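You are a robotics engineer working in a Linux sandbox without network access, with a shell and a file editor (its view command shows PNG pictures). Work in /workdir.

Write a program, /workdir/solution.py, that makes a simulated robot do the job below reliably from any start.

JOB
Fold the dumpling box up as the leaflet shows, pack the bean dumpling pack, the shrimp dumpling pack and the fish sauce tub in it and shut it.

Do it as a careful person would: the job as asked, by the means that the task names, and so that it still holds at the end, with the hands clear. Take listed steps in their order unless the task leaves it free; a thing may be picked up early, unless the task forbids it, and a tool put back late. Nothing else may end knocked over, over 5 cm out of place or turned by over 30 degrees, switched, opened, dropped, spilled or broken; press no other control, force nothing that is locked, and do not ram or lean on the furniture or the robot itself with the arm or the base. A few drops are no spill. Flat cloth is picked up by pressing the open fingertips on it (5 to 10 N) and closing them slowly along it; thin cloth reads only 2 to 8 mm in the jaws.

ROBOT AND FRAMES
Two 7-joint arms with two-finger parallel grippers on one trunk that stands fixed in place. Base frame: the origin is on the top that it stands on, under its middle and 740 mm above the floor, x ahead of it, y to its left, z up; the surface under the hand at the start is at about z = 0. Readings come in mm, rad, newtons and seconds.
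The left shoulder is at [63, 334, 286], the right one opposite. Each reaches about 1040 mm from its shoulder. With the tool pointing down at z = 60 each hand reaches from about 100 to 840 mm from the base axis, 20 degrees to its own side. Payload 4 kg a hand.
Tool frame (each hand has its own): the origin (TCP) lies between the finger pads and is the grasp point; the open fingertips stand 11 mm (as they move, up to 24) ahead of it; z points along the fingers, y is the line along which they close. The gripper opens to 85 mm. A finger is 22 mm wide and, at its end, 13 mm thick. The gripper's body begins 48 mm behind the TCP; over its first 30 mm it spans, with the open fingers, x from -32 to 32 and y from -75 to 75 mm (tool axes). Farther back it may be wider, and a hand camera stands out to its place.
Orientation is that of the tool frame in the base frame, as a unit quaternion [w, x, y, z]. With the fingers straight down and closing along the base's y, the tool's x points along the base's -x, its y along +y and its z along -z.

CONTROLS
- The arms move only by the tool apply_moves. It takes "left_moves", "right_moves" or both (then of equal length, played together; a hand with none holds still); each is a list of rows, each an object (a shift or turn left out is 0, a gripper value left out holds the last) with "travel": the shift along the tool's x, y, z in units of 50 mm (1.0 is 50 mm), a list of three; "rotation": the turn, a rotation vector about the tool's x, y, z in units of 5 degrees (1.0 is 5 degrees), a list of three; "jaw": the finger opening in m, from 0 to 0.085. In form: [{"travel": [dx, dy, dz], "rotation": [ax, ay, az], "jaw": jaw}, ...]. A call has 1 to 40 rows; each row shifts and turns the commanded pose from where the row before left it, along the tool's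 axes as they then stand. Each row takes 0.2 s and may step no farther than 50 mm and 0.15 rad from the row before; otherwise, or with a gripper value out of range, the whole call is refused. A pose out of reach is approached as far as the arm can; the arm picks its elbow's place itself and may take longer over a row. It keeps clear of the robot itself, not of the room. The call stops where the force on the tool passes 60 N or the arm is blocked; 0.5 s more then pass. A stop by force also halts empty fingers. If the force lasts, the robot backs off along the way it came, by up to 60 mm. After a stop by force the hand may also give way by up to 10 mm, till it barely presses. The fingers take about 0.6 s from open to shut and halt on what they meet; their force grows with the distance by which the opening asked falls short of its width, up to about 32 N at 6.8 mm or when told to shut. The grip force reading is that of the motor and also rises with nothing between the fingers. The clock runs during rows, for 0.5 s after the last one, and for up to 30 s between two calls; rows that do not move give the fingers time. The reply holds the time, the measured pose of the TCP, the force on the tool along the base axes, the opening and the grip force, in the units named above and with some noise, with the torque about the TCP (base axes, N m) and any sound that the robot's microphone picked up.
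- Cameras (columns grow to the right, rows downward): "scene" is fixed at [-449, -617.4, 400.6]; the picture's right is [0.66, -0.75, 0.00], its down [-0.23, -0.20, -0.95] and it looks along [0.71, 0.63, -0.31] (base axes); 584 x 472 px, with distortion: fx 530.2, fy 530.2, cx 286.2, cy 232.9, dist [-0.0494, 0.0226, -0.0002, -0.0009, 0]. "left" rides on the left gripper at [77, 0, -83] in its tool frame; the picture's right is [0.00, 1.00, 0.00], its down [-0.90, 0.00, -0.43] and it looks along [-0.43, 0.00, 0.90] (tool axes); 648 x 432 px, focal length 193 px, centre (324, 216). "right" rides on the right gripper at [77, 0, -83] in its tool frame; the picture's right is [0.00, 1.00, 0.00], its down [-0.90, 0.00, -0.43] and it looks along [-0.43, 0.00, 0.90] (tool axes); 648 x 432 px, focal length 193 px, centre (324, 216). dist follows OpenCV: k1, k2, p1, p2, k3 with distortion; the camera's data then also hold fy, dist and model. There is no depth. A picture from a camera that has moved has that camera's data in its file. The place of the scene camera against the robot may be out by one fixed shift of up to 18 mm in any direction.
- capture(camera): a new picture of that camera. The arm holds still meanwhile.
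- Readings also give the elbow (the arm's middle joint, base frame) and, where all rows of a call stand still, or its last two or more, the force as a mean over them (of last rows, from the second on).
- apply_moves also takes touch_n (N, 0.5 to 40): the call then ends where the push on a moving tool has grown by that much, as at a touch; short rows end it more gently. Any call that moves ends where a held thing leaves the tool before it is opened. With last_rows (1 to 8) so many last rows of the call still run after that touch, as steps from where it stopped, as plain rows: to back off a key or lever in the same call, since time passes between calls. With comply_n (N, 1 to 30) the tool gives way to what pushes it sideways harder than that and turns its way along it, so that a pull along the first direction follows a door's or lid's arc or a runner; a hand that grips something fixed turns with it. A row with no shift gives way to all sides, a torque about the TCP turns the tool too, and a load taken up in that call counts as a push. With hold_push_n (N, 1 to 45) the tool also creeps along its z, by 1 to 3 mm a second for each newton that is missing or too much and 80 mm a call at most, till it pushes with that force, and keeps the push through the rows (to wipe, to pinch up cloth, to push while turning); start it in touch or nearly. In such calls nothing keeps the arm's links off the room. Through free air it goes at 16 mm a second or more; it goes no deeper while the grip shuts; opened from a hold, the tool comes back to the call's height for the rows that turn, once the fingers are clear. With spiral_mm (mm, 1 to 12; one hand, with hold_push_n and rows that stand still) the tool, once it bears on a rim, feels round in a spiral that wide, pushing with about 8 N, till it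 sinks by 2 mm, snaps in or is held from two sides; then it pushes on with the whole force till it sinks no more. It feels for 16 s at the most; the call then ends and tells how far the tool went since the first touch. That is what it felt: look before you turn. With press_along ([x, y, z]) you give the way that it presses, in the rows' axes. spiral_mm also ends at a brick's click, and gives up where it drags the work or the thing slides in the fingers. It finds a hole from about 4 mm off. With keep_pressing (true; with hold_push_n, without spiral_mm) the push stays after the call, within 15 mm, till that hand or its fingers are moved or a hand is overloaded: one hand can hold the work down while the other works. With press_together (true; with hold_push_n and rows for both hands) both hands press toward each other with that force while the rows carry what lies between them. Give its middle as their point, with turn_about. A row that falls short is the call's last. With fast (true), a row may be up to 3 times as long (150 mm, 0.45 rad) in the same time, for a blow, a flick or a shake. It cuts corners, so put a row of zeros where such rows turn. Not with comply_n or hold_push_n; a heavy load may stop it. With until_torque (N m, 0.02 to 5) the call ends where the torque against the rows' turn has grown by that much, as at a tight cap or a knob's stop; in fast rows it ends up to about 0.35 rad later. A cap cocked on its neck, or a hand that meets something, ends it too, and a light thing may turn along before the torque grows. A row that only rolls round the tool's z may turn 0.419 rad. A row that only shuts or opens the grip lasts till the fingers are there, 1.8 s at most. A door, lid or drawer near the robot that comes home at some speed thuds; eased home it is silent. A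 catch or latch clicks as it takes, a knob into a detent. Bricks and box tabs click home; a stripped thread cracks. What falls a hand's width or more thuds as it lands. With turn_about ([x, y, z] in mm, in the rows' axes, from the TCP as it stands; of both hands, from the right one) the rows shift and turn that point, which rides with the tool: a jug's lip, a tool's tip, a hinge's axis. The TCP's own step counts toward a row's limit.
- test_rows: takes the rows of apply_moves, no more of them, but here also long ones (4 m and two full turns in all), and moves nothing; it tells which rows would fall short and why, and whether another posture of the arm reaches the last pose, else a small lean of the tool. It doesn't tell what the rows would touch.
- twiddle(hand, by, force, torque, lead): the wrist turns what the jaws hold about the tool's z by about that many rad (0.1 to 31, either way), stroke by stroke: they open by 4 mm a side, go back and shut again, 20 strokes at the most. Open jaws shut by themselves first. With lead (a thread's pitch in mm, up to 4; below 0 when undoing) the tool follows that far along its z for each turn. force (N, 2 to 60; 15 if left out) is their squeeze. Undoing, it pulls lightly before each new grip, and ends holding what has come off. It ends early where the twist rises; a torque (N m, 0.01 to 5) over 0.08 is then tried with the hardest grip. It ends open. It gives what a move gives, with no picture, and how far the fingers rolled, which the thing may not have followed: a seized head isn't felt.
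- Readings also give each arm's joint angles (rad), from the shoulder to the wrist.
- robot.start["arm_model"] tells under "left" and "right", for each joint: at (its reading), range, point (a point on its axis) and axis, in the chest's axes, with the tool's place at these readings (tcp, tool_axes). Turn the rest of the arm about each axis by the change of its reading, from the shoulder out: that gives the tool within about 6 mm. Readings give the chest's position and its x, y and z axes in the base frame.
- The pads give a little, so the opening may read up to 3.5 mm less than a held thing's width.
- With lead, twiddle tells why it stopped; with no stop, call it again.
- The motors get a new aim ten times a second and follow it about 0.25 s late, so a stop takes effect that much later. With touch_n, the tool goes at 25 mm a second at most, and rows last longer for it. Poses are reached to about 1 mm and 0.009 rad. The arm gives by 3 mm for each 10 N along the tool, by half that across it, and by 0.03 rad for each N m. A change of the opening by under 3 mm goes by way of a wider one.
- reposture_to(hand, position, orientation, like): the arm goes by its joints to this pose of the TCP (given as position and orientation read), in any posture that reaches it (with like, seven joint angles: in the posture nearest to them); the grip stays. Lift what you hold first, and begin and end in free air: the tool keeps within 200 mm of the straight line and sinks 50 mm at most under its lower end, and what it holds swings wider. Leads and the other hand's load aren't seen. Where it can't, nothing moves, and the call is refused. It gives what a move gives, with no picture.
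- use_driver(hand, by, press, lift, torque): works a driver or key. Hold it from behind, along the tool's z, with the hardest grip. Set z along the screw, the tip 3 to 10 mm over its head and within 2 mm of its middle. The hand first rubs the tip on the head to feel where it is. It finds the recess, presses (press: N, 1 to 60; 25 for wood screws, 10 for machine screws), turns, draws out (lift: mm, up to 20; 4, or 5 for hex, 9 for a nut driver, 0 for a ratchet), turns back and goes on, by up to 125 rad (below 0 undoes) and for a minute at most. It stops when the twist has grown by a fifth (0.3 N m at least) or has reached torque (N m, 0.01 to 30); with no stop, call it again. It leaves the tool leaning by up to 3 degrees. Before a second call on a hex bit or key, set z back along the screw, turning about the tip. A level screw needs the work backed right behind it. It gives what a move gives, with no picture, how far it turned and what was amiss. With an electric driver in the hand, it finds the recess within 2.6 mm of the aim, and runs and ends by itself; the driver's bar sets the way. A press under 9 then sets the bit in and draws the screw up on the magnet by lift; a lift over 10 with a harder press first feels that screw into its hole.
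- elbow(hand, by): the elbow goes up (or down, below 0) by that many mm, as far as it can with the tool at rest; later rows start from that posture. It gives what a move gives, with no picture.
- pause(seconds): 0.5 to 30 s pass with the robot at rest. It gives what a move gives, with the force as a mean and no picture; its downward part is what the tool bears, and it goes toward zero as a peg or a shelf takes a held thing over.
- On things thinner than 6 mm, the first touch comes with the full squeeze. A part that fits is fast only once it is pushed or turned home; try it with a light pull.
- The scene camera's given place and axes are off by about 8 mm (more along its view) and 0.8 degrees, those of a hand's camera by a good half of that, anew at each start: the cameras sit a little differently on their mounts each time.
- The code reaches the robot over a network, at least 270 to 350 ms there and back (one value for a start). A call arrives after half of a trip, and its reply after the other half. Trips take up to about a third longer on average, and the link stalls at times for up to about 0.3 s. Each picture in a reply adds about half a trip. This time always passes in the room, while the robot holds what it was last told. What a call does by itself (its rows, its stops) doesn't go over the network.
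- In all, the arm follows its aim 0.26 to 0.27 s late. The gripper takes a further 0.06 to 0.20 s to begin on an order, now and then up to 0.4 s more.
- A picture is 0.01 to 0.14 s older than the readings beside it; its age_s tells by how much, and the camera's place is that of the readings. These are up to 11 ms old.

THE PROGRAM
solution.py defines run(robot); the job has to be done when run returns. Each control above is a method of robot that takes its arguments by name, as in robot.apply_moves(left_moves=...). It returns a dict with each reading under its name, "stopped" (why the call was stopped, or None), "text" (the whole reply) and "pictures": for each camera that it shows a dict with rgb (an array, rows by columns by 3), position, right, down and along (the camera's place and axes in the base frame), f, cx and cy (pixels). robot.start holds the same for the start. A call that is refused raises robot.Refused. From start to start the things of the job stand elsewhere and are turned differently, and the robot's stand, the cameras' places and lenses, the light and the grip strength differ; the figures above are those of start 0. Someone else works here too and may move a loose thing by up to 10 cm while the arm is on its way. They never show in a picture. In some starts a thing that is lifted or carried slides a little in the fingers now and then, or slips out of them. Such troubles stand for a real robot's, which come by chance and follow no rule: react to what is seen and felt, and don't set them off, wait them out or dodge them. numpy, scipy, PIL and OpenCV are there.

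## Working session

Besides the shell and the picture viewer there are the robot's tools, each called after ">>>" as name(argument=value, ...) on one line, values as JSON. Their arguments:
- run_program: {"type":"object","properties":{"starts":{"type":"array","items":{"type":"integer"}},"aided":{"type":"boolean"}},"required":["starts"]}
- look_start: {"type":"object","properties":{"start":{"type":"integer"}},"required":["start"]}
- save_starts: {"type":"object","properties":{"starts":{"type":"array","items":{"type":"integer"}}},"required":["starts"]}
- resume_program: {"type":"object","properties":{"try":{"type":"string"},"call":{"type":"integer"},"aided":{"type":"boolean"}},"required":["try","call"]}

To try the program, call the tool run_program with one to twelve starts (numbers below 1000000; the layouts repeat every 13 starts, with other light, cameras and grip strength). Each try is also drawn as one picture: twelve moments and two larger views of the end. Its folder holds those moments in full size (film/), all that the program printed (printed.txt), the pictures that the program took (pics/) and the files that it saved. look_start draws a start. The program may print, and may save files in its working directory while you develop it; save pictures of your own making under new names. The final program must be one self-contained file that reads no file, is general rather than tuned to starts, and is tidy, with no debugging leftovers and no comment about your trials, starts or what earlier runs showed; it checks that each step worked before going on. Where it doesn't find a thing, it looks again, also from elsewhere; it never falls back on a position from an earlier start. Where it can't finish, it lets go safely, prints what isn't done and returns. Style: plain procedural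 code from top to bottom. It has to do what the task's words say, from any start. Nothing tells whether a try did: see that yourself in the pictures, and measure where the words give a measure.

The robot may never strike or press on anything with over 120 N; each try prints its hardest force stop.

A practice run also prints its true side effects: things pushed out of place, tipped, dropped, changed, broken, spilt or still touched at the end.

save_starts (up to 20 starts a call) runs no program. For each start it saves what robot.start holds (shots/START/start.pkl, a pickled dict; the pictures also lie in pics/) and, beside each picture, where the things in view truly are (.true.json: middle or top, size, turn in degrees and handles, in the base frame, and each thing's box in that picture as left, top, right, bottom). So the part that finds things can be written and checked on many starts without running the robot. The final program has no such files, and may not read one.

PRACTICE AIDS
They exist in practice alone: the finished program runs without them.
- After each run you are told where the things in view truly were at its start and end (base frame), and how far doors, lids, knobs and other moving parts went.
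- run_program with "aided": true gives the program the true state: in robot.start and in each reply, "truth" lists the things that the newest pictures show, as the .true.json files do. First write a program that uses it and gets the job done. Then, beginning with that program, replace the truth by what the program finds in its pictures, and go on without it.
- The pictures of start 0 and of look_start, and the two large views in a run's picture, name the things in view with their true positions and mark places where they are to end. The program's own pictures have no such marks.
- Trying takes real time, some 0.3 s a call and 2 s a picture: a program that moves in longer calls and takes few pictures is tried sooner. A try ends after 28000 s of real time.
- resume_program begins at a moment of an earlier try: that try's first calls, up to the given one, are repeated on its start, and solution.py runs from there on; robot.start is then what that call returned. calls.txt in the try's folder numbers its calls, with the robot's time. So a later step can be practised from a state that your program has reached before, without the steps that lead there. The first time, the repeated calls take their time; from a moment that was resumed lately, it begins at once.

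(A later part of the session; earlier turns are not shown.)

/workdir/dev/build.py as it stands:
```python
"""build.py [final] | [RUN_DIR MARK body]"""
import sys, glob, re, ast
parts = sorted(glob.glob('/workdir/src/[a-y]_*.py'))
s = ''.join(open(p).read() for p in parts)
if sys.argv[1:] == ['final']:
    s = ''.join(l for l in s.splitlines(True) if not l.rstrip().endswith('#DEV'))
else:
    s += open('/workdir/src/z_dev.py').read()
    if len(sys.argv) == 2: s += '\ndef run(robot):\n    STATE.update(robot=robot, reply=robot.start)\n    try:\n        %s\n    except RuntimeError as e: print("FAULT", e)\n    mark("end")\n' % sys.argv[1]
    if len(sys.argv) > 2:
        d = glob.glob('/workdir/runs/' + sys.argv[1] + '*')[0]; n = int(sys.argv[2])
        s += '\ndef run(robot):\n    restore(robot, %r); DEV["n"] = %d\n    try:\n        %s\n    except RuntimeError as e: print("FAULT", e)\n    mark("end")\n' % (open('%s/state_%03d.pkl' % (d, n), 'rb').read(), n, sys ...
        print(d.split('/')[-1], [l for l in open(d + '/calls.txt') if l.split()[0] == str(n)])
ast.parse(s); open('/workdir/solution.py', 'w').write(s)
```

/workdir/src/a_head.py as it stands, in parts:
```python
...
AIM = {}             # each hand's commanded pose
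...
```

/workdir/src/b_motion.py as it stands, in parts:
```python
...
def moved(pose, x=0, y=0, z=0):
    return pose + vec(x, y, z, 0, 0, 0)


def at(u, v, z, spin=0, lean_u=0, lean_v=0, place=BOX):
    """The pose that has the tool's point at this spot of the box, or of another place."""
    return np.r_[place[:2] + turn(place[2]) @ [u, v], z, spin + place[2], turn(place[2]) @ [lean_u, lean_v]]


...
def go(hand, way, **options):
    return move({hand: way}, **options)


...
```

>>> run_program(starts=[0,2,4,11], aided=true)

```text
start 0: the program crashed; ended at 66 s after 21 calls; force stops 0; side effects: none; picture: runs/042_start0/film.png
truly, at the start (base frame, mm): dumpling box middle [168.0, 161.0, 1.0], turned -90.0 degrees; bean dumpling pack middle [183.0, -280.0, 9.0], turned 75.0 degrees; dumpling box inside top [172.0, 161.0, 2.0], turned -90.0 degrees; shrimp dumpling pack middle [122.0, -185.0, 9.0], turned 179.0 degrees; fish sauce tub middle [15.0, -201.0, 9.0], turned -102.0 degrees; dumpling box right lid wing middle [342.0, 58.0, 1.0], turned to 0.0 degrees (shut 90.0, open 0.0); leaflet middle [394.0, -228.0, 133.0], turned -89.0 degrees; dumpling box right back ear middle [254.0, 54.0, 1.0], turned to 0.0 degrees (shut 90.0, open 0.0); dumpling box lid middle [341.0, 161.0, 1.0], turned to -0.0 degrees (shut 90.0, open 0.0); dumpling box tuck flap middle [425.0, 162.0, 1.0], turned to -0.0 degrees (shut 90.0, open 0.0); dumpling box back wall middle [255.0, 161.0, 1.0], turned to -0.0 degrees (shut 90.0, open 0.0); dumpling box right outer wall middle [168.0, 41.0, 1.0], turned to -0.0 degrees (shut 90.0, open 0.0); dumpling box right wall top middle [168.0, 4.0, 1.0], turned to 0.0 degrees (shut 90.0, open 0.0); dumpling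 box right inner wall middle [168.0, -31.0, 1.0], turned to 0.0 degrees (shut 90.0, open 0.0); dumpling box left lid wing middle [342.0, 264.0, 1.0], turned to 0.0 degrees (shut 90.0, open 0.0); dumpling box left back ear middle [253.0, 268.0, 1.0], turned to 0.0 degrees (shut 90.0, open 0.0)
truly, at the end (base frame, mm): dumpling box middle [168.0, 161.0, 1.0], turned -90.0 degrees; bean dumpling pack middle [183.0, -280.0, 9.0], turned 75.0 degrees; dumpling box inside top [172.0, 161.0, 2.0], turned -90.0 degrees; shrimp dumpling pack middle [122.0, -185.0, 9.0], turned 179.0 degrees; fish sauce tub middle [15.0, -201.0, 9.0], turned -102.0 degrees; leaflet middle [394.0, -228.0, 133.0], turned -89.0 degrees; dumpling box left inner wall middle [167.0, 353.0, 1.0], turned to 0.0 degrees (shut 90.0, open 0.0); dumpling box left wall top middle [167.0, 317.0, 1.0], turned to 0.0 degrees (shut 90.0, open 0.0); dumpling box left lid wing middle [342.0, 264.0, 1.0], turned to 0.0 degrees (shut 90.0, open 0.0); dumpling box left back ear middle [253.0, 268.0, 1.0], turned to 0.0 degrees (shut 90.0, open 0.0); dumpling box left outer wall middle [167.0, 281.0, 1.0], turned to -0.0 degrees (shut 90.0, open 0.0); dumpling box left front ear middle [81.0, 267.0, 1.0], turned to -0.0 degrees (shut 90.0, open 0.0); dumpling box lid middle [341.0, 161.0, 1.0], turned to -0.0 degrees (shut 90.0, open 0.0); dumpling box back wall middle [255.0, 161.0, 1.0], turned to -0.0 degrees (shut 90.0, open 0.0); cross slat middle [169.0, -585.0, 15.0], turned 0.0 degrees; dumpling box tuck flap middle [425.0, 162.0, 1.0], turned to -0.0 degrees (shut 90.0, open 0.0)
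truly, parts that move: dumpling box right lid wing turns from 90 (shut) to 0 (open) degrees: 0 at the start, 0 to 0 on the way, 0 at the end; dumpling box right back ear turns from 90 (shut) to 0 (open) degrees: 0 at the start, 0 to 0 on the way, 0 at the end; dumpling box lid turns from 90 (shut) to 0 (open) degrees: -0 at the start, -0 to -0 on the way, -0 at the end; dumpling box tuck flap turns from 90 (shut) to 0 (open) degrees: -0 at the start, -0 to -0 on the way, -0 at the end; dumpling box back wall turns from 90 (shut) to 0 (open) degrees: -0 at the start, -0 to -0 on the way, -0 at the end; dumpling box right outer wall turns from 90 (shut) to 0 (open) degrees: -0 at the start, -0 to -0 on the way, -0 at the end; dumpling box right wall top turns from 90 (shut) to 0 (open) degrees: 0 at the start, 0 to 0 on the way, 0 at the end; dumpling box right inner wall turns from 90 (shut) to 0 (open) degrees: 0 at the start, 0 to 0 on the way, 0 at the end
Traceback (most recent call last):
  File "solution.py", line 708, in run
    step(*arguments)
    ~~~~^^^^^^^^^^^^
  File "solution.py", line 478, in drag_blank
    go('right', [moved(at(150, 0, 320, -180), y=-60), at(150, 0, 120, -180)][AIM['right'][2] < 200:], jaw=85)
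                ~~~~~~~~~~~~~~~~~~~~~~~~~~~~~~~~~~~~~~~~~~~~~~~~~~~~~~~~~~~~^^^^^^^^^^^^^^^^^^^^^^^^
TypeError: slice indices must be integers or None or have an __index__ method

start 2: the program crashed; ended at 68 s after 21 calls; force stops 0; side effects: none; picture: runs/042_start2/film.png
truly, at the start (base frame, mm): dumpling box middle [70.0, 164.0, 1.0], turned -109.0 degrees; bean dumpling pack middle [114.0, -64.0, 9.0], turned -71.0 degrees; dumpling box inside top [74.0, 163.0, 2.0], turned -109.0 degrees; shrimp dumpling pack middle [121.0, -166.0, 9.0], turned -157.0 degrees; fish sauce tub middle [9.0, -230.0, 9.0], turned -99.0 degrees; leaflet middle [343.0, -206.0, 133.0], turned -90.0 degrees; dumpling box left lid wing middle [268.0, 206.0, 1.0], turned to 0.0 degrees (shut 90.0, open 0.0); dumpling box tuck flap middle [314.0, 82.0, 1.0], turned to -0.0 degrees (shut 90.0, open 0.0); dumpling box lid middle [235.0, 109.0, 1.0], turned to -0.0 degrees (shut 90.0, open 0.0); dumpling box left back ear middle [186.0, 238.0, 1.0], turned to 0.0 degrees (shut 90.0, open 0.0); dumpling box back wall middle [153.0, 136.0, 1.0], turned to -0.0 degrees (shut 90.0, open 0.0); dumpling box right lid wing middle [203.0, 11.0, 1.0], turned to 0.0 degrees (shut 90.0, open 0.0); dumpling box left outer wall middle [108.0, 278.0, 1.0], turned to -0.0 degrees (shut 90.0, open 0.0); dumpling box left wall top middle [120.0, 312.0, 1.0], turned to 0.0 degrees (shut 90.0, open 0.0); dumpling box left inner wall middle [131.0, 346.0, 1.0], turned to 0.0 degrees (shut 90.0, open 0.0); dumpling box right back ear middle [117.0, 35.0, 1.0], turned to 0.0 degrees (shut 90.0, open 0.0)
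truly, at the end (base frame, mm): dumpling box middle [70.0, 164.0, 1.0], turned -109.0 degrees; bean dumpling pack middle [114.0, -64.0, 9.0], turned -71.0 degrees; dumpling box inside top [74.0, 163.0, 2.0], turned -109.0 degrees; shrimp dumpling pack middle [121.0, -166.0, 9.0], turned -157.0 degrees; fish sauce tub middle [9.0, -230.0, 9.0], turned -99.0 degrees; leaflet middle [343.0, -206.0, 133.0], turned -90.0 degrees; dumpling box left inner wall middle [131.0, 346.0, 1.0], turned to 0.0 degrees (shut 90.0, open 0.0); dumpling box left wall top middle [120.0, 312.0, 1.0], turned to 0.0 degrees (shut 90.0, open 0.0); dumpling box left back ear middle [186.0, 238.0, 1.0], turned to 0.0 degrees (shut 90.0, open 0.0); dumpling box left outer wall middle [108.0, 278.0, 1.0], turned to -0.0 degrees (shut 90.0, open 0.0); dumpling box left lid wing middle [268.0, 206.0, 1.0], turned to 0.0 degrees (shut 90.0, open 0.0); dumpling box left front ear middle [23.0, 293.0, 1.0], turned to -0.0 degrees (shut 90.0, open 0.0); cross slat middle [119.0, -535.0, 15.0], turned 0.0 degrees; cross slat middle [119.0, -591.0, 15.0], turned 0.0 degrees; dumpling box back wall middle [153.0, 136.0, 1.0], turned to -0.0 degrees (shut 90.0, open 0.0); dumpling box lid middle [235.0, 109.0, 1.0], turned to -0.0 degrees (shut 90.0, open 0.0)
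truly, parts that move: dumpling box left lid wing turns from 90 (shut) to 0 (open) degrees: 0 at the start, 0 to 0 on the way, 0 at the end; dumpling box tuck flap turns from 90 (shut) to 0 (open) degrees: -0 at the start, -0 to -0 on the way, -0 at the end; dumpling box lid turns from 90 (shut) to 0 (open) degrees: -0 at the start, -0 to -0 on the way, -0 at the end; dumpling box left back ear turns from 90 (shut) to 0 (open) degrees: 0 at the start, 0 to 0 on the way, 0 at the end; dumpling box back wall turns from 90 (shut) to 0 (open) degrees: -0 at the start, -0 to -0 on the way, -0 at the end; dumpling box right lid wing turns from 90 (shut) to 0 (open) degrees: 0 at the start, 0 to 0 on the way, 0 at the end; dumpling box left outer wall turns from 90 (shut) to 0 (open) degrees: -0 at the start, -0 to -0 on the way, -0 at the end; dumpling box left wall top turns from 90 (shut) to 0 (open) degrees: 0 at the start, 0 to 0 on the way, 0 at the end
Traceback (most recent call last):
  File "solution.py", line 708, in run
    step(*arguments)
    ~~~~^^^^^^^^^^^^
  File "solution.py", line 478, in drag_blank
    go('right', [moved(at(150, 0, 320, -180), y=-60), at(150, 0, 120, -180)][AIM['right'][2] < 200:], jaw=85)
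                ~~~~~~~~~~~~~~~~~~~~~~~~~~~~~~~~~~~~~~~~~~~~~~~~~~~~~~~~~~~~^^^^^^^^^^^^^^^^^^^^^^^^
TypeError: slice indices must be integers or None or have an __index__ method

start 4: the program crashed; ended at 68 s after 21 calls; force stops 0; side effects: none; picture: runs/042_start4/film.png
truly, at the start (base frame, mm): dumpling box middle [51.0, 160.0, 1.0], turned -54.0 degrees; bean dumpling pack middle [43.0, -212.0, 9.0], turned 77.0 degrees; dumpling box inside top [54.0, 162.0, 2.0], turned -54.0 degrees; shrimp dumpling pack middle [182.0, -133.0, 9.0], turned -177.0 degrees; fish sauce tub middle [148.0, -301.0, 9.0], turned 4.0 degrees; leaflet middle [362.0, -221.0, 133.0], turned -85.0 degrees; dumpling box right lid wing middle [253.0, 178.0, 1.0], turned to 0.0 degrees (shut 90.0, open 0.0); cross slat middle [169.0, -585.0, 15.0], turned 0.0 degrees; dumpling box right back ear middle [183.0, 123.0, 1.0], turned to 0.0 degrees (shut 90.0, open 0.0); dumpling box right inner wall middle [163.0, 4.0, 1.0], turned to 0.0 degrees (shut 90.0, open 0.0); dumpling box right wall top middle [142.0, 33.0, 1.0], turned to 0.0 degrees (shut 90.0, open 0.0); dumpling box right outer wall middle [121.0, 62.0, 1.0], turned to -0.0 degrees (shut 90.0, open 0.0); cross slat middle [169.0, -641.0, 15.0], turned 0.0 degrees; dumpling box lid middle [192.0, 261.0, 1.0], turned to -0.0 degrees (shut 90.0, open 0.0); dumpling box tuck flap middle [259.0, 310.0, 1.0], turned to -0.0 degrees (shut 90.0, open 0.0); dumpling box back wall middle [122.0, 211.0, 1.0], turned to -0.0 degrees (shut 90.0, open 0.0)
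truly, at the end (base frame, mm): dumpling box middle [51.0, 160.0, 1.0], turned -54.0 degrees; bean dumpling pack middle [43.0, -212.0, 9.0], turned 77.0 degrees; dumpling box inside top [54.0, 162.0, 2.0], turned -54.0 degrees; shrimp dumpling pack middle [182.0, -133.0, 9.0], turned -177.0 degrees; fish sauce tub middle [148.0, -301.0, 9.0], turned 4.0 degrees; leaflet middle [362.0, -221.0, 133.0], turned -85.0 degrees; dumpling box tuck flap middle [259.0, 310.0, 1.0], turned to -0.0 degrees (shut 90.0, open 0.0); dumpling box left lid wing middle [132.0, 345.0, 1.0], turned to 0.0 degrees (shut 90.0, open 0.0); dumpling box lid middle [192.0, 261.0, 1.0], turned to -0.0 degrees (shut 90.0, open 0.0); dumpling box right lid wing middle [253.0, 178.0, 1.0], turned to 0.0 degrees (shut 90.0, open 0.0); dumpling box left back ear middle [58.0, 297.0, 1.0], turned to 0.0 degrees (shut 90.0, open 0.0); dumpling box back wall middle [122.0, 211.0, 1.0], turned to -0.0 degrees (shut 90.0, open 0.0); cross slat middle [169.0, -585.0, 15.0], turned 0.0 degrees; cross slat middle [169.0, -641.0, 15.0], turned 0.0 degrees; dumpling box right back ear middle [183.0, 123.0, 1.0], turned to 0.0 degrees (shut 90.0, open 0.0)
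truly, parts that move: dumpling box right lid wing turns from 90 (shut) to 0 (open) degrees: 0 at the start, 0 to 0 on the way, 0 at the end; dumpling box right back ear turns from 90 (shut) to 0 (open) degrees: 0 at the start, 0 to 0 on the way, 0 at the end; dumpling box right inner wall turns from 90 (shut) to 0 (open) degrees: 0 at the start, 0 to 0 on the way, 0 at the end; dumpling box right wall top turns from 90 (shut) to 0 (open) degrees: 0 at the start, 0 to 0 on the way, 0 at the end; dumpling box right outer wall turns from 90 (shut) to 0 (open) degrees: -0 at the start, -0 to -0 on the way, -0 at the end; dumpling box lid turns from 90 (shut) to 0 (open) degrees: -0 at the start, -0 to -0 on the way, -0 at the end; dumpling box tuck flap turns from 90 (shut) to 0 (open) degrees: -0 at the start, -0 to -0 on the way, -0 at the end; dumpling box back wall turns from 90 (shut) to 0 (open) degrees: -0 at the start, -0 to -0 on the way, -0 at the end
Traceback (most recent call last):
  File "solution.py", line 708, in run
    step(*arguments)
    ~~~~^^^^^^^^^^^^
  File "solution.py", line 478, in drag_blank
    go('right', [moved(at(150, 0, 320, -180), y=-60), at(150, 0, 120, -180)][AIM['right'][2] < 200:], jaw=85)
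                ~~~~~~~~~~~~~~~~~~~~~~~~~~~~~~~~~~~~~~~~~~~~~~~~~~~~~~~~~~~~^^^^^^^^^^^^^^^^^^^^^^^^
TypeError: slice indices must be integers or None or have an __index__ method

start 11: the program crashed; ended at 67 s after 21 calls; force stops 0; side effects: none; picture: runs/042_start11/film.png
truly, at the start (base frame, mm): dumpling box middle [188.0, 205.0, 1.0], turned -79.0 degrees; bean dumpling pack middle [66.0, -217.0, 9.0], turned 157.0 degrees; dumpling box inside top [192.0, 206.0, 2.0], turned -79.0 degrees; shrimp dumpling pack middle [113.0, -58.0, 9.0], turned 48.0 degrees; fish sauce tub middle [206.0, -122.0, 9.0], turned 9.0 degrees; leaflet middle [394.0, -143.0, 133.0], turned -91.0 degrees; dumpling box right inner wall middle [225.0, 16.0, 1.0], turned to 0.0 degrees (shut 90.0, open 0.0); dumpling box right back ear middle [293.0, 116.0, 1.0], turned to 0.0 degrees (shut 90.0, open 0.0); dumpling box right lid wing middle [379.0, 137.0, 1.0], turned to 0.0 degrees (shut 90.0, open 0.0); dumpling box right wall top middle [218.0, 51.0, 1.0], turned to 0.0 degrees (shut 90.0, open 0.0); dumpling box right outer wall middle [211.0, 87.0, 1.0], turned to -0.0 degrees (shut 90.0, open 0.0); dumpling box tuck flap middle [441.0, 253.0, 1.0], turned to -0.0 degrees (shut 90.0, open 0.0); dumpling box left lid wing middle [340.0, 339.0, 1.0], turned to 0.0 degrees (shut 90.0, open 0.0); dumpling box lid middle [359.0, 238.0, 1.0], turned to -0.0 degrees (shut 90.0, open 0.0); dumpling box left back ear middle [252.0, 326.0, 1.0], turned to 0.0 degrees (shut 90.0, open 0.0); dumpling box back wall middle [274.0, 221.0, 1.0], turned to -0.0 degrees (shut 90.0, open 0.0)
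truly, at the end (base frame, mm): dumpling box middle [188.0, 205.0, 1.0], turned -79.0 degrees; bean dumpling pack middle [66.0, -217.0, 9.0], turned 157.0 degrees; dumpling box inside top [192.0, 206.0, 2.0], turned -79.0 degrees; shrimp dumpling pack middle [113.0, -58.0, 9.0], turned 48.0 degrees; fish sauce tub middle [206.0, -122.0, 9.0], turned 9.0 degrees; dumpling box left lid wing middle [340.0, 339.0, 1.0], turned to 0.0 degrees (shut 90.0, open 0.0); dumpling box left back ear middle [252.0, 326.0, 1.0], turned to 0.0 degrees (shut 90.0, open 0.0); dumpling box left inner wall middle [152.0, 393.0, 1.0], turned to 0.0 degrees (shut 90.0, open 0.0); dumpling box left wall top middle [159.0, 358.0, 1.0], turned to 0.0 degrees (shut 90.0, open 0.0); dumpling box left outer wall middle [166.0, 323.0, 1.0], turned to -0.0 degrees (shut 90.0, open 0.0); leaflet middle [394.0, -143.0, 133.0], turned -91.0 degrees; dumpling box lid middle [359.0, 238.0, 1.0], turned to -0.0 degrees (shut 90.0, open 0.0); dumpling box back wall middle [274.0, 221.0, 1.0], turned to -0.0 degrees (shut 90.0, open 0.0); dumpling box tuck flap middle [441.0, 253.0, 1.0], turned to -0.0 degrees (shut 90.0, open 0.0); cross slat middle [169.0, -485.0, 15.0], turned 0.0 degrees; dumpling box left front ear middle [84.0, 294.0, 1.0], turned to -0.0 degrees (shut 90.0, open 0.0)
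truly, parts that move: dumpling box right inner wall turns from 90 (shut) to 0 (open) degrees: 0 at the start, 0 to 0 on the way, 0 at the end; dumpling box right back ear turns from 90 (shut) to 0 (open) degrees: 0 at the start, 0 to 0 on the way, 0 at the end; dumpling box right lid wing turns from 90 (shut) to 0 (open) degrees: 0 at the start, 0 to 0 on the way, 0 at the end; dumpling box right wall top turns from 90 (shut) to 0 (open) degrees: 0 at the start, 0 to 0 on the way, 0 at the end; dumpling box right outer wall turns from 90 (shut) to 0 (open) degrees: -0 at the start, -0 to -0 on the way, -0 at the end; dumpling box tuck flap turns from 90 (shut) to 0 (open) degrees: -0 at the start, -0 to -0 on the way, -0 at the end; dumpling box left lid wing turns from 90 (shut) to 0 (open) degrees: 0 at the start, 0 to 0 on the way, 0 at the end; dumpling box lid turns from 90 (shut) to 0 (open) degrees: -0 at the start, -0 to -0 on the way, -0 at the end
Traceback (most recent call last):
  File "solution.py", line 708, in run
    step(*arguments)
    ~~~~^^^^^^^^^^^^
  File "solution.py", line 478, in drag_blank
    go('right', [moved(at(150, 0, 320, -180), y=-60), at(150, 0, 120, -180)][AIM['right'][2] < 200:], jaw=85)
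                ~~~~~~~~~~~~~~~~~~~~~~~~~~~~~~~~~~~~~~~~~~~~~~~~~~~~~~~~~~~~^^^^^^^^^^^^^^^^^^^^^^^^
TypeError: slice indices must be integers or None or have an __index__ method
```

```bash
cd /workdir; python3 - <<'P'
s=open('src/d_fold.py').read()
s=s.replace("""        go('right', [moved(at(150, 0, 320, -180), y=-60), at(150, 0, 120, -180)][AIM['right'][2] < 200:], jaw=85)
""","""        go('right', [at(150, -20, AIM['right'][2], -180), at(150, 0, 100, -180)], jaw=85)
""")
open('src/d_fold.py','w').write(s)
P
for s in 0 2 4 11; do grep -h '>>\|WRIST' runs/042_start$s/log.txt | tr '\n' ' '; echo; done; ls runs/042_start0; sed -i 's/^def find_box(pose): go(.left., pose, jaw=85)/def find_box(pose):\n    go("left", pose, jaw=85)\n    if NEXT: BOX[:] = NEXT.pop(0)\nNEXT = []/' dev/dry2.py
python3 dev/dry2.py 500 "NEXT += [(51,160,36),(180,260,2),(200,275,0)]; drag_blank(); print(); NEXT += [(188,205,11),(200,275,0)]; AIM['right']=vec(270,-330,320,-180,0,0); drag_blank()"; python3 dev/dry2.py 450 "NEXT += [(70,164,-19),(150,275,0)]; drag_blank()"; python3 dev/build.py
```

```text
  >> blank [167.2 161.1   0.1] 0.9700598802395209 [-4.1  2.4 -2.3 -0.5  0.   0. ] WRIST feel_wall left [549.8 190.1 210.    0.  -25.    0. ] x 419 d 300..436   >> wall 500.0997323950146   >> box [166.6 161.3   0. ] 
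  >> blank [ 70.1 163.2 -18.4] 0.9050966608084359 [-1.5  1.2  3.1 -0.1 -0.   0.1] WRIST feel_wall left [550.4 189.8 209.    0.  -25.    0. ] x 419 d 300..436   >> wall 449.99949491461985   >> box [ 70.  163.9 -18.4] 
  >> blank [ 50.1 160.7  35.6] 0.794392523364486 [ 2.3 -3.   6.2  0.2  0.2 -0. ] WRIST feel_wall left [550.1 189.8 209.8   0.  -25.    0. ] x 419 d 300..436   >> wall 499.9252677627093   >> box [ 48.7 161.6  35.3] 
WRIST get_ready left [300. 150. 310. 360.  -0.  -0.] x 410 d 449..495   >> blank [189.2 205.   11. ] 0.9561200923787528 [-4.7 -0.2 -1.  -0.2  0.1 -0.2] WRIST feel_wall left [550.1 190.4 209.6   0.  -25.    0. ] x 419 d 300..436   >> wall 500.15885056782133   >> box [189.2 205.2  10.9] 
calls.txt
film
film.png
log.txt
p006.pkl
p008.pkl
p010.pkl
p015.pkl
p017.pkl
p020.pkl
pics
printed.txt
solution.py
state_000.pkl
state_004.pkl
state_010.pkl
state_013.pkl
state_018.pkl
```

>>> run_program(starts=[2,11], aided=true)

```text
start 2: the program ran to its end; ended at 422 s after 184 calls; force stops 0; side effects: order box is still touched; order box lid is still touched; order box left dust is still touched; order box left back ear is still touched; picture: runs/043_start2/film.png
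truly, at the start (base frame, mm): dumpling box middle [70.0, 164.0, 1.0], turned -109.0 degrees; bean dumpling pack middle [114.0, -64.0, 9.0], turned -71.0 degrees; dumpling box inside top [74.0, 163.0, 2.0], turned -109.0 degrees; shrimp dumpling pack middle [121.0, -166.0, 9.0], turned -157.0 degrees; fish sauce tub middle [9.0, -230.0, 9.0], turned -99.0 degrees; leaflet middle [343.0, -206.0, 133.0], turned -90.0 degrees; dumpling box left lid wing middle [268.0, 206.0, 1.0], turned to 0.0 degrees (shut 90.0, open 0.0); dumpling box tuck flap middle [314.0, 82.0, 1.0], turned to -0.0 degrees (shut 90.0, open 0.0); dumpling box lid middle [235.0, 109.0, 1.0], turned to -0.0 degrees (shut 90.0, open 0.0); dumpling box left back ear middle [186.0, 238.0, 1.0], turned to 0.0 degrees (shut 90.0, open 0.0); dumpling box back wall middle [153.0, 136.0, 1.0], turned to -0.0 degrees (shut 90.0, open 0.0); dumpling box right lid wing middle [203.0, 11.0, 1.0], turned to 0.0 degrees (shut 90.0, open 0.0); dumpling box left outer wall middle [108.0, 278.0, 1.0], turned to -0.0 degrees (shut 90.0, open 0.0); dumpling box left wall top middle [120.0, 312.0, 1.0], turned to 0.0 degrees (shut 90.0, open 0.0); dumpling box left inner wall middle [131.0, 346.0, 1.0], turned to 0.0 degrees (shut 90.0, open 0.0); dumpling box right back ear middle [117.0, 35.0, 1.0], turned to 0.0 degrees (shut 90.0, open 0.0)
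truly, at the end (base frame, mm): dumpling box middle [378.0, 359.0, 1.0], turned -90.0 degrees; bean dumpling pack middle [114.0, -64.0, 9.0], turned -71.0 degrees; dumpling box inside top [382.0, 359.0, 2.0], turned -90.0 degrees; shrimp dumpling pack middle [121.0, -166.0, 9.0], turned -157.0 degrees; fish sauce tub middle [9.0, -230.0, 9.0], turned -99.0 degrees; dumpling box left back ear middle [418.0, 455.0, 37.0], turned to 58.9 degrees (shut 90.0, open 0.0); dumpling box left outer wall middle [378.0, 479.0, 1.0], turned to 0.0 degrees (shut 90.0, open 0.0); dumpling box back wall middle [438.0, 359.0, 35.0], turned to 79.2 degrees (shut 90.0, open 0.0); dumpling box front wall middle [291.0, 359.0, 1.0], turned to 0.0 degrees (shut 90.0, open 0.0); dumpling box right back ear middle [414.0, 276.0, 37.0], turned to 90.1 degrees (shut 90.0, open 0.0); dumpling box left wall top middle [378.0, 515.0, 1.0], turned to 0.0 degrees (shut 90.0, open 0.0); dumpling box right front ear middle [292.0, 252.0, 1.0], turned to 0.3 degrees (shut 90.0, open 0.0); dumpling box left lid wing middle [447.0, 462.0, 121.0], turned to -0.9 degrees (shut 90.0, open 0.0); dumpling box right outer wall middle [378.0, 239.0, 1.0], turned to -0.0 degrees (shut 90.0, open 0.0); dumpling box left front ear middle [292.0, 466.0, 1.0], turned to 0.2 degrees (shut 90.0, open 0.0); dumpling box lid middle [447.0, 359.0, 120.0], turned to 8.3 degrees (shut 90.0, open 0.0)
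truly, parts that move: dumpling box left lid wing turns from 90 (shut) to 0 (open) degrees: 0 at the start, -0.9 to 0.2 on the way, -0.9 at the end; dumpling box tuck flap turns from 90 (shut) to 0 (open) degrees: -0 at the start, -0 to 0.3 on the way, 0.3 at the end; dumpling box lid turns from 90 (shut) to 0 (open) degrees: -0 at the start, -0.1 to 8.3 on the way, 8.3 at the end; dumpling box left back ear turns from 90 (shut) to 0 (open) degrees: 0 at the start, 0 to 172 on the way, 58.9 at the end; dumpling box back wall turns from 90 (shut) to 0 (open) degrees: -0 at the start, -0 to 79.2 on the way, 79.2 at the end; dumpling box right lid wing turns from 90 (shut) to 0 (open) degrees: 0 at the start, 0 to 0.2 on the way, 0.2 at the end; dumpling box left outer wall turns from 90 (shut) to 0 (open) degrees: -0 at the start, -0 to 0.3 on the way, 0 at the end; dumpling box left wall top turns from 90 (shut) to 0 (open) degrees: 0 at the start, 0 to 0 on the way, 0 at the end
Not done: raise_front_wall the front wall did not come up

start 11: the program ran to its end; ended at 200 s after 92 calls; force stops 0; side effects: none; picture: runs/043_start11/film.png
truly, at the start (base frame, mm): dumpling box middle [188.0, 205.0, 1.0], turned -79.0 degrees; bean dumpling pack middle [66.0, -217.0, 9.0], turned 157.0 degrees; dumpling box inside top [192.0, 206.0, 2.0], turned -79.0 degrees; shrimp dumpling pack middle [113.0, -58.0, 9.0], turned 48.0 degrees; fish sauce tub middle [206.0, -122.0, 9.0], turned 9.0 degrees; leaflet middle [394.0, -143.0, 133.0], turned -91.0 degrees; dumpling box right inner wall middle [225.0, 16.0, 1.0], turned to 0.0 degrees (shut 90.0, open 0.0); dumpling box right back ear middle [293.0, 116.0, 1.0], turned to 0.0 degrees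 (shut 90.0, open 0.0); dumpling box right lid wing middle [379.0, 137.0, 1.0], turned to 0.0 degrees (shut 90.0, open 0.0); dumpling box right wall top middle [218.0, 51.0, 1.0], turned to 0.0 degrees (shut 90.0, open 0.0); dumpling box right outer wall middle [211.0, 87.0, 1.0], turned to -0.0 degrees (shut 90.0, open 0.0); dumpling box tuck flap middle [441.0, 253.0, 1.0], turned to -0.0 degrees (shut 90.0, open 0.0); dumpling box left lid wing middle [340.0, 339.0, 1.0], turned to 0.0 degrees (shut 90.0, open 0.0); dumpling box lid middle [359.0, 238.0, 1.0], turned to -0.0 degrees (shut 90.0, open 0.0); dumpling box left back ear middle [252.0, 326.0, 1.0], turned to 0.0 degrees (shut 90.0, open 0.0); dumpling box back wall middle [274.0, 221.0, 1.0], turned to -0.0 degrees (shut 90.0, open 0.0)
truly, at the end (base frame, mm): dumpling box middle [198.0, 260.0, 1.0], turned -85.0 degrees; bean dumpling pack middle [66.0, -217.0, 9.0], turned 157.0 degrees; dumpling box inside top [202.0, 261.0, 2.0], turned -85.0 degrees; shrimp dumpling pack middle [113.0, -58.0, 9.0], turned 48.0 degrees; fish sauce tub middle [206.0, -122.0, 9.0], turned 9.0 degrees; dumpling box right outer wall middle [209.0, 141.0, 1.0], turned to -0.0 degrees (shut 90.0, open 0.0); dumpling box right back ear middle [293.0, 161.0, 1.0], turned to 0.1 degrees (shut 90.0, open 0.0); dumpling box right wall top middle [212.0, 105.0, 1.0], turned to 0.0 degrees (shut 90.0, open 0.0); dumpling box right inner wall middle [216.0, 69.0, 1.0], turned to -0.0 degrees (shut 90.0, open 0.0); dumpling box right front ear middle [122.0, 146.0, 1.0], turned to 0.0 degrees (shut 90.0, open 0.0); dumpling box back wall middle [285.0, 268.0, 1.0], turned to -0.0 degrees (shut 90.0, open 0.0); dumpling box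 right lid wing middle [381.0, 173.0, 1.0], turned to 0.1 degrees (shut 90.0, open 0.0); dumpling box front wall middle [111.0, 252.0, 1.0], turned to 0.0 degrees (shut 90.0, open 0.0); dumpling box lid middle [371.0, 276.0, 1.0], turned to 0.0 degrees (shut 90.0, open 0.0); dumpling box left back ear middle [274.0, 375.0, 1.0], turned to 0.1 degrees (shut 90.0, open 0.0); dumpling box left lid wing middle [363.0, 379.0, 1.0], turned to 0.1 degrees (shut 90.0, open 0.0)
truly, parts that move: dumpling box right inner wall turns from 90 (shut) to 0 (open) degrees: 0 at the start, 0 to 0 on the way, -0 at the end; dumpling box right back ear turns from 90 (shut) to 0 (open) degrees: 0 at the start, 0 to 0.1 on the way, 0.1 at the end; dumpling box right lid wing turns from 90 (shut) to 0 (open) degrees: 0 at the start, 0 to 0.1 on the way, 0.1 at the end; dumpling box right wall top turns from 90 (shut) to 0 (open) degrees: 0 at the start, 0 to 0 on the way, 0 at the end; dumpling box right outer wall turns from 90 (shut) to 0 (open) degrees: -0 at the start, -0 to -0 on the way, -0 at the end; dumpling box tuck flap turns from 90 (shut) to 0 (open) degrees: -0 at the start, -0 to 0.2 on the way, 0.2 at the end; dumpling box left lid wing turns from 90 (shut) to 0 (open) degrees: 0 at the start, 0 to 0.1 on the way, 0.1 at the end; dumpling box lid turns from 90 (shut) to 0 (open) degrees: -0 at the start, -0 to -0 on the way, 0 at the end
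Not done: drag_blank the blank could not be brought to the wall
```

```bash
cd /workdir; grep -A200 'MARK.*drag' runs/043_start11/log.txt | cut -c1-170 | head -24; grep '>> box' runs/043_start11/log.txt | tr '\n' ' '; echo; echo; grep '>>\|WRIST\|MARK' runs/043_start2/log.txt | cut -c1-120;  grep -A200 'MARK.*raise_back' runs/043_start2/log.txt | cut -c1-190 | sed 's/raise_[a-z]*_wall//'
```

```text
MARK 18 drag_blank
#19 t62 drag_blank/look_at_blank/find_box  B[188. 205.   1.] y11 t0 | l [147.8 128.2 240.2] e[-0.1 -1.   0.2] F[-0.2  0.4  0.2] g85.3 
#20 PIC drag_blank/look_at_blank/find_box
  >> box [188.9 205.3  10.8]
#21 t65 drag_blank  B[188. 205.   1.] y11 t0 | l [171.9 245.8 242.9] e[ 1.2 -0.9  2.9] F[0.1 0.1 0.4] g85.3 
#22 t70 drag_blank  B[188. 205.   1.] y11 t0 | r [151.5  -0.2 100.5] e[1.5 0.1 0.5] F[ 0.   0.1 -0.7] g85.2 
#23 t72 drag_blank/press  B[188. 205.   1.] y11 t0 | r [150.1  -2.4  28.5] e[ 0.5 -2.3  1.5] F[ 0.2  0.3 -0.4] g85.2 
#24 t74 drag_blank/press  B[189. 205.   1.] y11 t0 | r [149.8  -0.7  12.8] e[-0.1 -0.7 -0.2] F[-0.1 -0.2  0.6] g85.2 
#25 t76 drag_blank/press/bear  B[189. 205.   1.] y11 t0 | r [150.1  -0.6  12.6] e[ 0.2 -0.6  0.6] F[0.  0.2 2.1] g85.2 
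#26 t78 drag_blank  B[197. 225.   1.] y10 t0 | r [174.3  39.1  12.7] e[1.3 1.3 0.7] F[-0.3  0.4  2.7] g85.2 
#27 t79 drag_blank  B[197. 225.   1.] y10 t0 | r [172.   39.5  41.7] e[-1.   1.3 -0.3] F[0.  0.  0.8] g85.2 
#28 t82 drag_blank  B[197. 225.   1.] y10 t0 | r [ 46.  -77.4 146.6] e[-1.7 -2.1 -3.4] F[-0.7 -0.7  0.4] g85.2 
#29 t84 drag_blank/look_at_blank/find_box  B[197. 225.   1.] y10 t0 | l [147.  128.9 239.8] e[-1.3 -0.4 -0.2] F[ 0.3 -1.   0. ] g85.3 
#30 PIC drag_blank/look_at_blank/find_box
  >> box [198.1 225.4  10.1]
#31 t87 drag_blank  B[197. 225.   1.] y10 t0 | l [158.  232.9 239.6] e[ 2.4  2.4 -0.4] F[0.3 0.3 0.1] g85.3 
#32 t89 drag_blank  B[197. 225.   1.] y10 t0 | r [152.5  -0.7 100. ] e[ 2.6 -0.3  0. ] F[ 0.2  0.4 -0.6] g85.2 
#33 t91 drag_blank/press  B[197. 225.   1.] y10 t0 | r [150.    0.9  25.4] e[-0.2  0.8 -1.6] F[ 0.2 -0.  -0.2] g85.2 
#34 t93 drag_blank/press  B[197. 225.   1.] y10 t0 | r [150.4   0.2  13. ] e[0.4 0.2 0. ] F[-0.5 -0.7  0. ] g85.2 
#35 t94 drag_blank/press/bear  B[197. 225.   1.] y10 t0 | r [150.6   0.4  12.7] e[0.5 0.4 0.7] F[0.1 0.3 0.7] g85.2 
#36 t96 drag_blank/press/bear  B[197. 225.   1.] y10 t0 | r [150.7   1.2  12.6] e[0.3 1.2 1.8] F[ 0.3 -1.   2.4] g85.2 
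#37 t98 drag_blank  B[199. 240.   1.] y9 t0 | r [159.7  22.6  12.9] e[0.9 0.4 2.1] F[-0.5  0.2  0.5] g85.2 
#38 t100 drag_blank  B[199. 240.   1.] y9 t0 | r [157.7  19.8  41.4] e[-1.  -2.9 -0.3] F[-0.4 -0.2  0.4] g85.2 
#39 t102 drag_blank  B[199. 240.   1.] y9 t0 | r [ 36.5 -93.4 149.8] e[ 0.2 -0.1 -0.2] F[-0.9 -0.7  0.3] g85.2 
  >> box [188.9 205.3  10.8]   >> box [198.1 225.4  10.1]   >> box [199.5 240.7   8.6]   >> box [198.1 252.8   6.9]   >> box [197.8 256.8   6.3]   >> box [197.8 259.9   5.6]   >> box [199.6 260.8   5.3] 

MARK 0 get_ready
MARK 4 find_blank
  >> blank [ 70.1 163.8 -18.6] 0.9091710758377425 [-0.5  1.3  2.9 -0.1 -0.2  0.3]
MARK 10 feel_wall
WRIST feel_wall left [550.4 189.8 209.1   0.  -25.    0. ] x 419 d 300..436
  >> wall 449.89971548177454
MARK 13 survey_test
MARK 18 drag_blank
  >> box [ 69.3 164.2 -18.7]
  >> box [103.5 211.7 -10.2]
  >> box [106.1 227.5  -7.2]
  >> box [139.1 253.3  -2.9]
  >> box [139.9 261.3  -1.4]
  >> box [146.  268.8  -0.4]
MARK 74 crease_back_ear
  >> box [146.9 269.9  -0.5]
  >> angle right back ear 90 [ -33. -149. -198. -230. -198. -117.    0.]
MARK 97 crease_back_ear
  >> box [148.1 270.9  -0.8]
  >> angle left back ear 75 [-1096. -1017.  -865.  -599.  -306.     0.     0.]
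MARK 128 raise_back_wall
  >> box [324.8 275.4   0.4]
MARK 143 raise_front_wall
MARK 184 end
MARK 128 
#129 t289  lbe=93 rbe=93 B[148. 270.   1.] y-1 t0 | r [102.6 -81.3  74.7] e[-3.4 -1.3 -1.3] F[-0.2  0.  -0.5] g30.1 
#130 t291  lbe=93 rbe=93 B[148. 270.   1.] y-1 t0 | r [ 90.8 -84.3  33. ] e[-0.3 -1.8  1. ] F[-0.3  0.2 -0.7] g30.1 
#131 t293 /grip lbe=93 rbe=90 B[148. 270.   1.] y-1 t0 | r [ 91.1 -84.3  33.2] e[ 0.1 -1.1  0.8] F[-0.1  0.   0.2] g1.8 
#132 t297  lbe=93 rbe=90 B[148. 270.   1.] y-1 t0 | l [138.3 233.5 199.3] e[-0.3  2.5 -0.7] F[ 0.1 -0.3 -0.3] g0.0 
#133 t304  bw=73 fw=1 lbe=93 rbe=90 B[324. 276.   2.] y0 t1 | r [ 34.9 -78.3  48.3] e[0.8 4.2 0.9] F[-0.1  0.   0.8] g1.8 
#134 t307 /find_box bw=73 fw=1 lbe=93 rbe=90 B[325. 275.   2.] y0 t1 | l [-43.9 108.9 241. ] e[-0.7 -1.1  1. ] F[-0.4 -0.4  0.1] g85.3 
#135 PIC /find_box
  >> box [324.8 275.4   0.4]
#136 t313  bw=73 fw=1 lbe=93 rbe=90 B[324. 275.   2.] y0 t1 | l [ -2.5  37.  110.3] e[ 0.7 -4.2 -0.9] F[ 0.3 -0.3 -0.8] g0.0 
#137 t314 /press bw=73 fw=1 lbe=93 rbe=90 B[325. 275.   2.] y0 t1 | l [-3.2 23.8 42.6] e[0.  0.6 0.4] F[ 0.3  0.4 -0.8] g0.0 
#138 t316 /press bw=73 fw=1 lbe=93 rbe=90 B[325. 275.   2.] y0 t1 | l [-3.9 24.5 28. ] e[-0.7  1.3 -0.2] F[ 0.1 -0.2  1.2] g0.0 
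#139 t318 /press/bear bw=73 fw=1 lbe=93 rbe=90 B[325. 275.   2.] y0 t1 | l [-3.  24.6 26.9] e[0.2 1.4 0.4] F[-1.3 -0.1  3.2] g0.0 
#140 t320 /press/bear bw=73 fw=1 lbe=93 rbe=90 B[325. 275.   2.] y0 t0 | l [-3.1 24.5 26.5] e[0.1 1.3 0.6] F[-0.3  0.5  4.3] g0.0 
#141 t322 /grip bw=69 fw=1 lbe=93 l=5 rbe=90 B[325. 275.   1.] y0 t0 | r [ 32.6 -83.4  48.9] e[0.4 2.1 1.1] F[ 0.   0.  -0.4] g24.9 
#142 t325  bw=69 fw=1 lbe=93 l=5 rbe=90 B[325. 275.   1.] y0 t0 | r [ -69.3 -109.8  149.6] e[ 0.7  0.2 -0.4] F[-0.3 -0.4 -0.1] g24.9 
#143 t330  bw=79 lbe=59 l=8 rbe=90 B[377. 358.   1.] y0 t0 | l [ 1.4 19.9 26.6] e[0.1 2.5 1.7] F[-1.1 -1.3  4. ] g0.0 
MARK 143 
#144 t332 /bear bw=79 lbe=59 l=8 rbe=90 B[377. 358.   1.] y0 t0 | l [ 1.4 19.9 25.8] e[0.1 2.5 3.9] F[-2.5 -1.6 10.4] g0.0 
#145 t334 /bear bw=79 lbe=59 l=8 rbe=90 B[377. 358.   1.] y0 t0 | l [ 1.4 20.  25.5] e[0.1 2.6 6.2] F[-3.7 -2.1 18.1] g0.0 
#146 t340  bw=79 lbe=59 l=8 rbe=90 B[377. 359.   1.] y0 t0 | r [-141.3  -63.1  129.9] e[-1.3 -1.1 -0.1] F[-0.1 -0.  -0.1] g24.9 
#147 t342 /lift_flap bw=79 lbe=59 l=8 rbe=90 B[377. 359.   1.] y0 t0 | r [-140.   -72.9   77. ] e[-0.5 -1.9  0.3] F[ 0.2  0.5 -0.7] g0.0 
#148 t343 /lift_flap bw=79 lbe=59 l=8 rbe=90 B[377. 359.   1.] y0 t0 | r [-138.9  -71.6   37.4] e[ 0.6 -0.6  0.7] F[-0.3  0.2 -0.7] g0.0 
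#149 t345 /lift_flap bw=79 lbe=59 l=8 rbe=90 B[377. 359.   1.] y0 t0 | r [-139.5  -70.8   27.1] e[0.  0.2 0.4] F[ 0.9 -0.8  1. ] g0.0 
#150 t347 /lift_flap/bear bw=79 lbe=59 l=8 rbe=90 B[377. 359.   1.] y0 t0 | r [-139.6  -71.    27.1] e[-0.1 -0.   0.9] F[-0.3  0.6  1.6] g0.0 
#151 t348 /lift_flap bw=79 lbe=59 l=8 rbe=90 B[377. 359.   1.] y0 t0 | r [-133.2  -70.4   26.9] e[-0.7  0.6  0.7] F[-2.1  0.9  2.4] g0.0 
#152 t350 /lift_flap/bear bw=79 lbe=59 l=8 rbe=90 B[377. 359.   1.] y0 t0 | r [-130.2  -70.3   26.9] e[-1.2  0.7  0.7] F[-1.1 -0.3  3. ] g0.0 
#153 t352 /lift_flap/bear bw=79 lbe=59 l=8 B[377. 359.   1.] y0 t0 | r [-126.   -70.8   26.9] e[-0.8  0.2  0.7] F[-1.4 -0.2  2.5] g0.0 
#154 t354 /lift_flap/bear bw=79 lbe=59 l=8 B[377. 359.   1.] y0 t0 | r [-123.   -70.5   26.8] e[-0.5  0.5  0.6] F[-1.3 -0.1  2.9] g0.0 
#155 t357 /lift_flap bw=79 lbe=59 l=8 rbe=90 B[378. 359.   1.] y0 t0 | r [-109.2  -69.6   59.2] e[ 0.2  1.4 -1. ] F[-0.1 -0.1  0.1] g0.0 
#156 t358 /lift_flap bw=79 lbe=59 l=8 rbe=90 B[378. 359.   1.] y0 t0 | r [-128.6  -70.9   60.7] e[0.3 0.1 0.5] F[-0.4  0.3 -1. ] g0.0 
#157 t360 /lift_flap bw=79 lbe=59 l=8 rbe=90 B[378. 359.   1.] y0 t0 | r [-138.4  -73.    36.3] e[ 1.1 -2.   0.1] F[-0.2  0.3 -0.5] g0.0 
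#158 t361 /lift_flap bw=79 lbe=59 l=8 rbe=90 B[378. 359.   1.] y0 t0 | r [-140.7  -70.1   27.1] e[-1.2  0.9  0.9] F[-0.3  0.   0.5] g0.0 
#159 t363 /lift_flap/bear bw=79 lbe=59 l=8 rbe=90 B[378. 359.   1.] y0 t0 | r [-140.2  -70.    27. ] e[-0.7  1.   1.3] F[-0.1  0.2  0.4] g0.0 
#160 t365 /lift_flap/bear bw=79 lbe=59 l=8 rbe=90 B[378. 359.   1.] y0 t0 | r [-140.3  -70.1   26.9] e[-0.5  0.5  2. ] F[0.8 1.2 2.9] g0.0 
#161 t367 /lift_flap bw=79 lbe=59 l=8 rbe=90 B[378. 359.   1.] y0 t0 | r [-135.7  -69.5   27. ] e[-3.2  1.5  2.1] F[-2.   0.5  3.1] g0.0 
#162 t368 /lift_flap/bear bw=79 lbe=59 l=8 rbe=90 B[378. 359.   1.] y0 t0 | r [-131.5  -69.4   27. ] e[-2.5  1.6  2.1] F[-2.  -0.2  3.9] g0.0 
#163 t370 /lift_flap/bear bw=79 lbe=59 l=8 B[378. 359.   1.] y0 t0 | r [-128.4  -69.4   26.9] e[-2.6  1.6  2. ] F[-2.1 -0.3  4. ] g0.0 
#164 t372 /lift_flap/bear bw=79 lbe=59 l=8 B[378. 359.   1.] y0 t0 | r [-125.3  -69.2   27. ] e[-2.7  1.8  2.1] F[-2.2 -0.   3.8] g0.0 
#165 t374 /lift_flap/bear bw=79 lbe=59 l=8 B[378. 359.   1.] y0 t0 | r [-125.2  -69.2   27. ] e[-2.7  1.8  2.1] F[-2.1  0.   4. ] g0.0 
#166 t377 /lift_flap bw=79 lbe=59 l=8 B[378. 359.   1.] y0 t0 | r [-113.1  -70.3   59. ] e[-1.5  0.7  0.1] F[ 0.  -0.2 -0. ] g0.0 
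#167 t378 /lift_flap bw=79 lbe=59 l=8 rbe=90 B[378. 359.   1.] y0 t0 | r [-131.   -71.    60.5] e[ 0.1 -0.   1.6] F[ 0.6 -0.3 -0.1] g0.0 
#168 t380 /lift_flap bw=79 lbe=59 l=8 rbe=90 B[378. 359.   1.] y0 t0 | r [-139.3  -68.5   36.3] e[0.2 2.5 1.4] F[0.2 0.3 0. ] g0.0 
#169 t382 /lift_flap bw=79 lbe=59 l=8 rbe=90 B[378. 359.   1.] y0 t0 | r [-139.8  -70.1   26.9] e[-0.3  0.9  2. ] F[-1.2 -0.5  3.5] g0.0 
#170 t383 /lift_flap/bear bw=79 lbe=59 l=8 rbe=90 B[378. 359.   1.] y0 t0 | r [-139.8  -70.3   26.9] e[-0.3  0.7  2.5] F[0.2 1.4 2.7] g0.0 
#171 t385 /lift_flap bw=79 lbe=59 l=8 rbe=90 B[378. 359.   1.] y0 t0 | r [-134.2  -70.2   27. ] e[-1.7  0.8  2.6] F[-0.9 -0.2  4.9] g0.0 
#172 t387 /lift_flap/bear bw=79 lbe=59 l=8 rbe=90 B[378. 359.   1.] y0 t0 | r [-131.4  -70.    26.9] e[-2.4  1.   2.5] F[-2.5 -0.3  4.6] g0.0 
#173 t389 /lift_flap/bear bw=79 lbe=59 l=8 rbe=90 B[378. 359.   1.] y0 t0 | r [-130.1  -70.    26.9] e[-4.1  1.   2.5] F[-3.1  0.1  5.9] g0.0 
#174 t390 /lift_flap/bear bw=79 lbe=59 l=8 B[378. 359.   1.] y0 t0 | r [-126.5  -70.2   26.8] e[-3.   0.8  2.4] F[-3.1 -0.   5.4] g0.0 
#175 t392 /lift_flap/bear bw=79 lbe=59 l=8 B[378. 359.   1.] y0 t0 | r [-125.8  -70.4   27. ] e[-3.3  0.6  2.6] F[-2.4 -0.1  4.5] g0.0 
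#176 t395 /lift_flap bw=79 lbe=59 l=8 B[378. 359.   1.] y0 t0 | r [-113.5  -72.1   57. ] e[-1.3 -1.1 -1.4] F[-0.1  0.2  0.3] g0.0 
#177 t397 /lift_flap bw=79 lbe=59 l=8 rbe=90 B[378. 359.   1.] y0 t0 | r [-132.3  -71.5   58.6] e[-0.6 -0.5  0.2] F[-1.  -0.2 -0.3] g0.0 
#178 t399 /lift_flap bw=79 lbe=59 l=8 B[378. 359.   1.] y0 t0 | r [-129.5  -70.    26.9] e[-0.7  1.   0.6] F[-0.7  0.1  2.4] g0.0 
#179 t402 /lift_flap bw=79 lbe=59 l=8 rbe=90 B[378. 359.   1.] y0 t0 | r [-95.9 -70.3  76.1] e[-0.4  0.7  2. ] F[0.8 0.2 0.2] g0.0 
#180 t406 /lift_flap bw=79 lbe=59 l=8 rbe=90 B[378. 359.   1.] y0 t0 | r [-35.8 -70.   68.4] e[0.2 1.  0.8] F[0.2 0.3 0.1] g0.0 
#181 t408 /lift_flap bw=79 lbe=59 l=8 rbe=90 B[378. 359.   1.] y0 t0 | r [-80.7 -71.2 133.1] e[-1.2 -0.2  0.7] F[ 0.3  0.6 -0.1] g0.0 
#182 t418  bw=79 lbe=59 l=8 rbe=90 B[378. 359.   1.] y0 t0 | r [-71.7 -87.7 126.7] e[-1.7  0.3  1.7] F[ 0.4  0.3 -0.2] g60.0 
#183 t419  bw=79 lbe=59 l=8 rbe=90 B[378. 359.   1.] y0 t0 | r [-71.9 -59.4  55.5] e[-1.9  2.6  1.5] F[ 0.4  1.  -0.5] g60.0 
#184 t422  bw=79 lbe=59 l=8 rbe=90 B[378. 359.   1.] y0 t0 | r [-53.9 -61.7  51.9] e[ 0.6  0.3 -0.1] F[ 0.2 -0.1 -0.1] g0.0 
MARK 184 end
```

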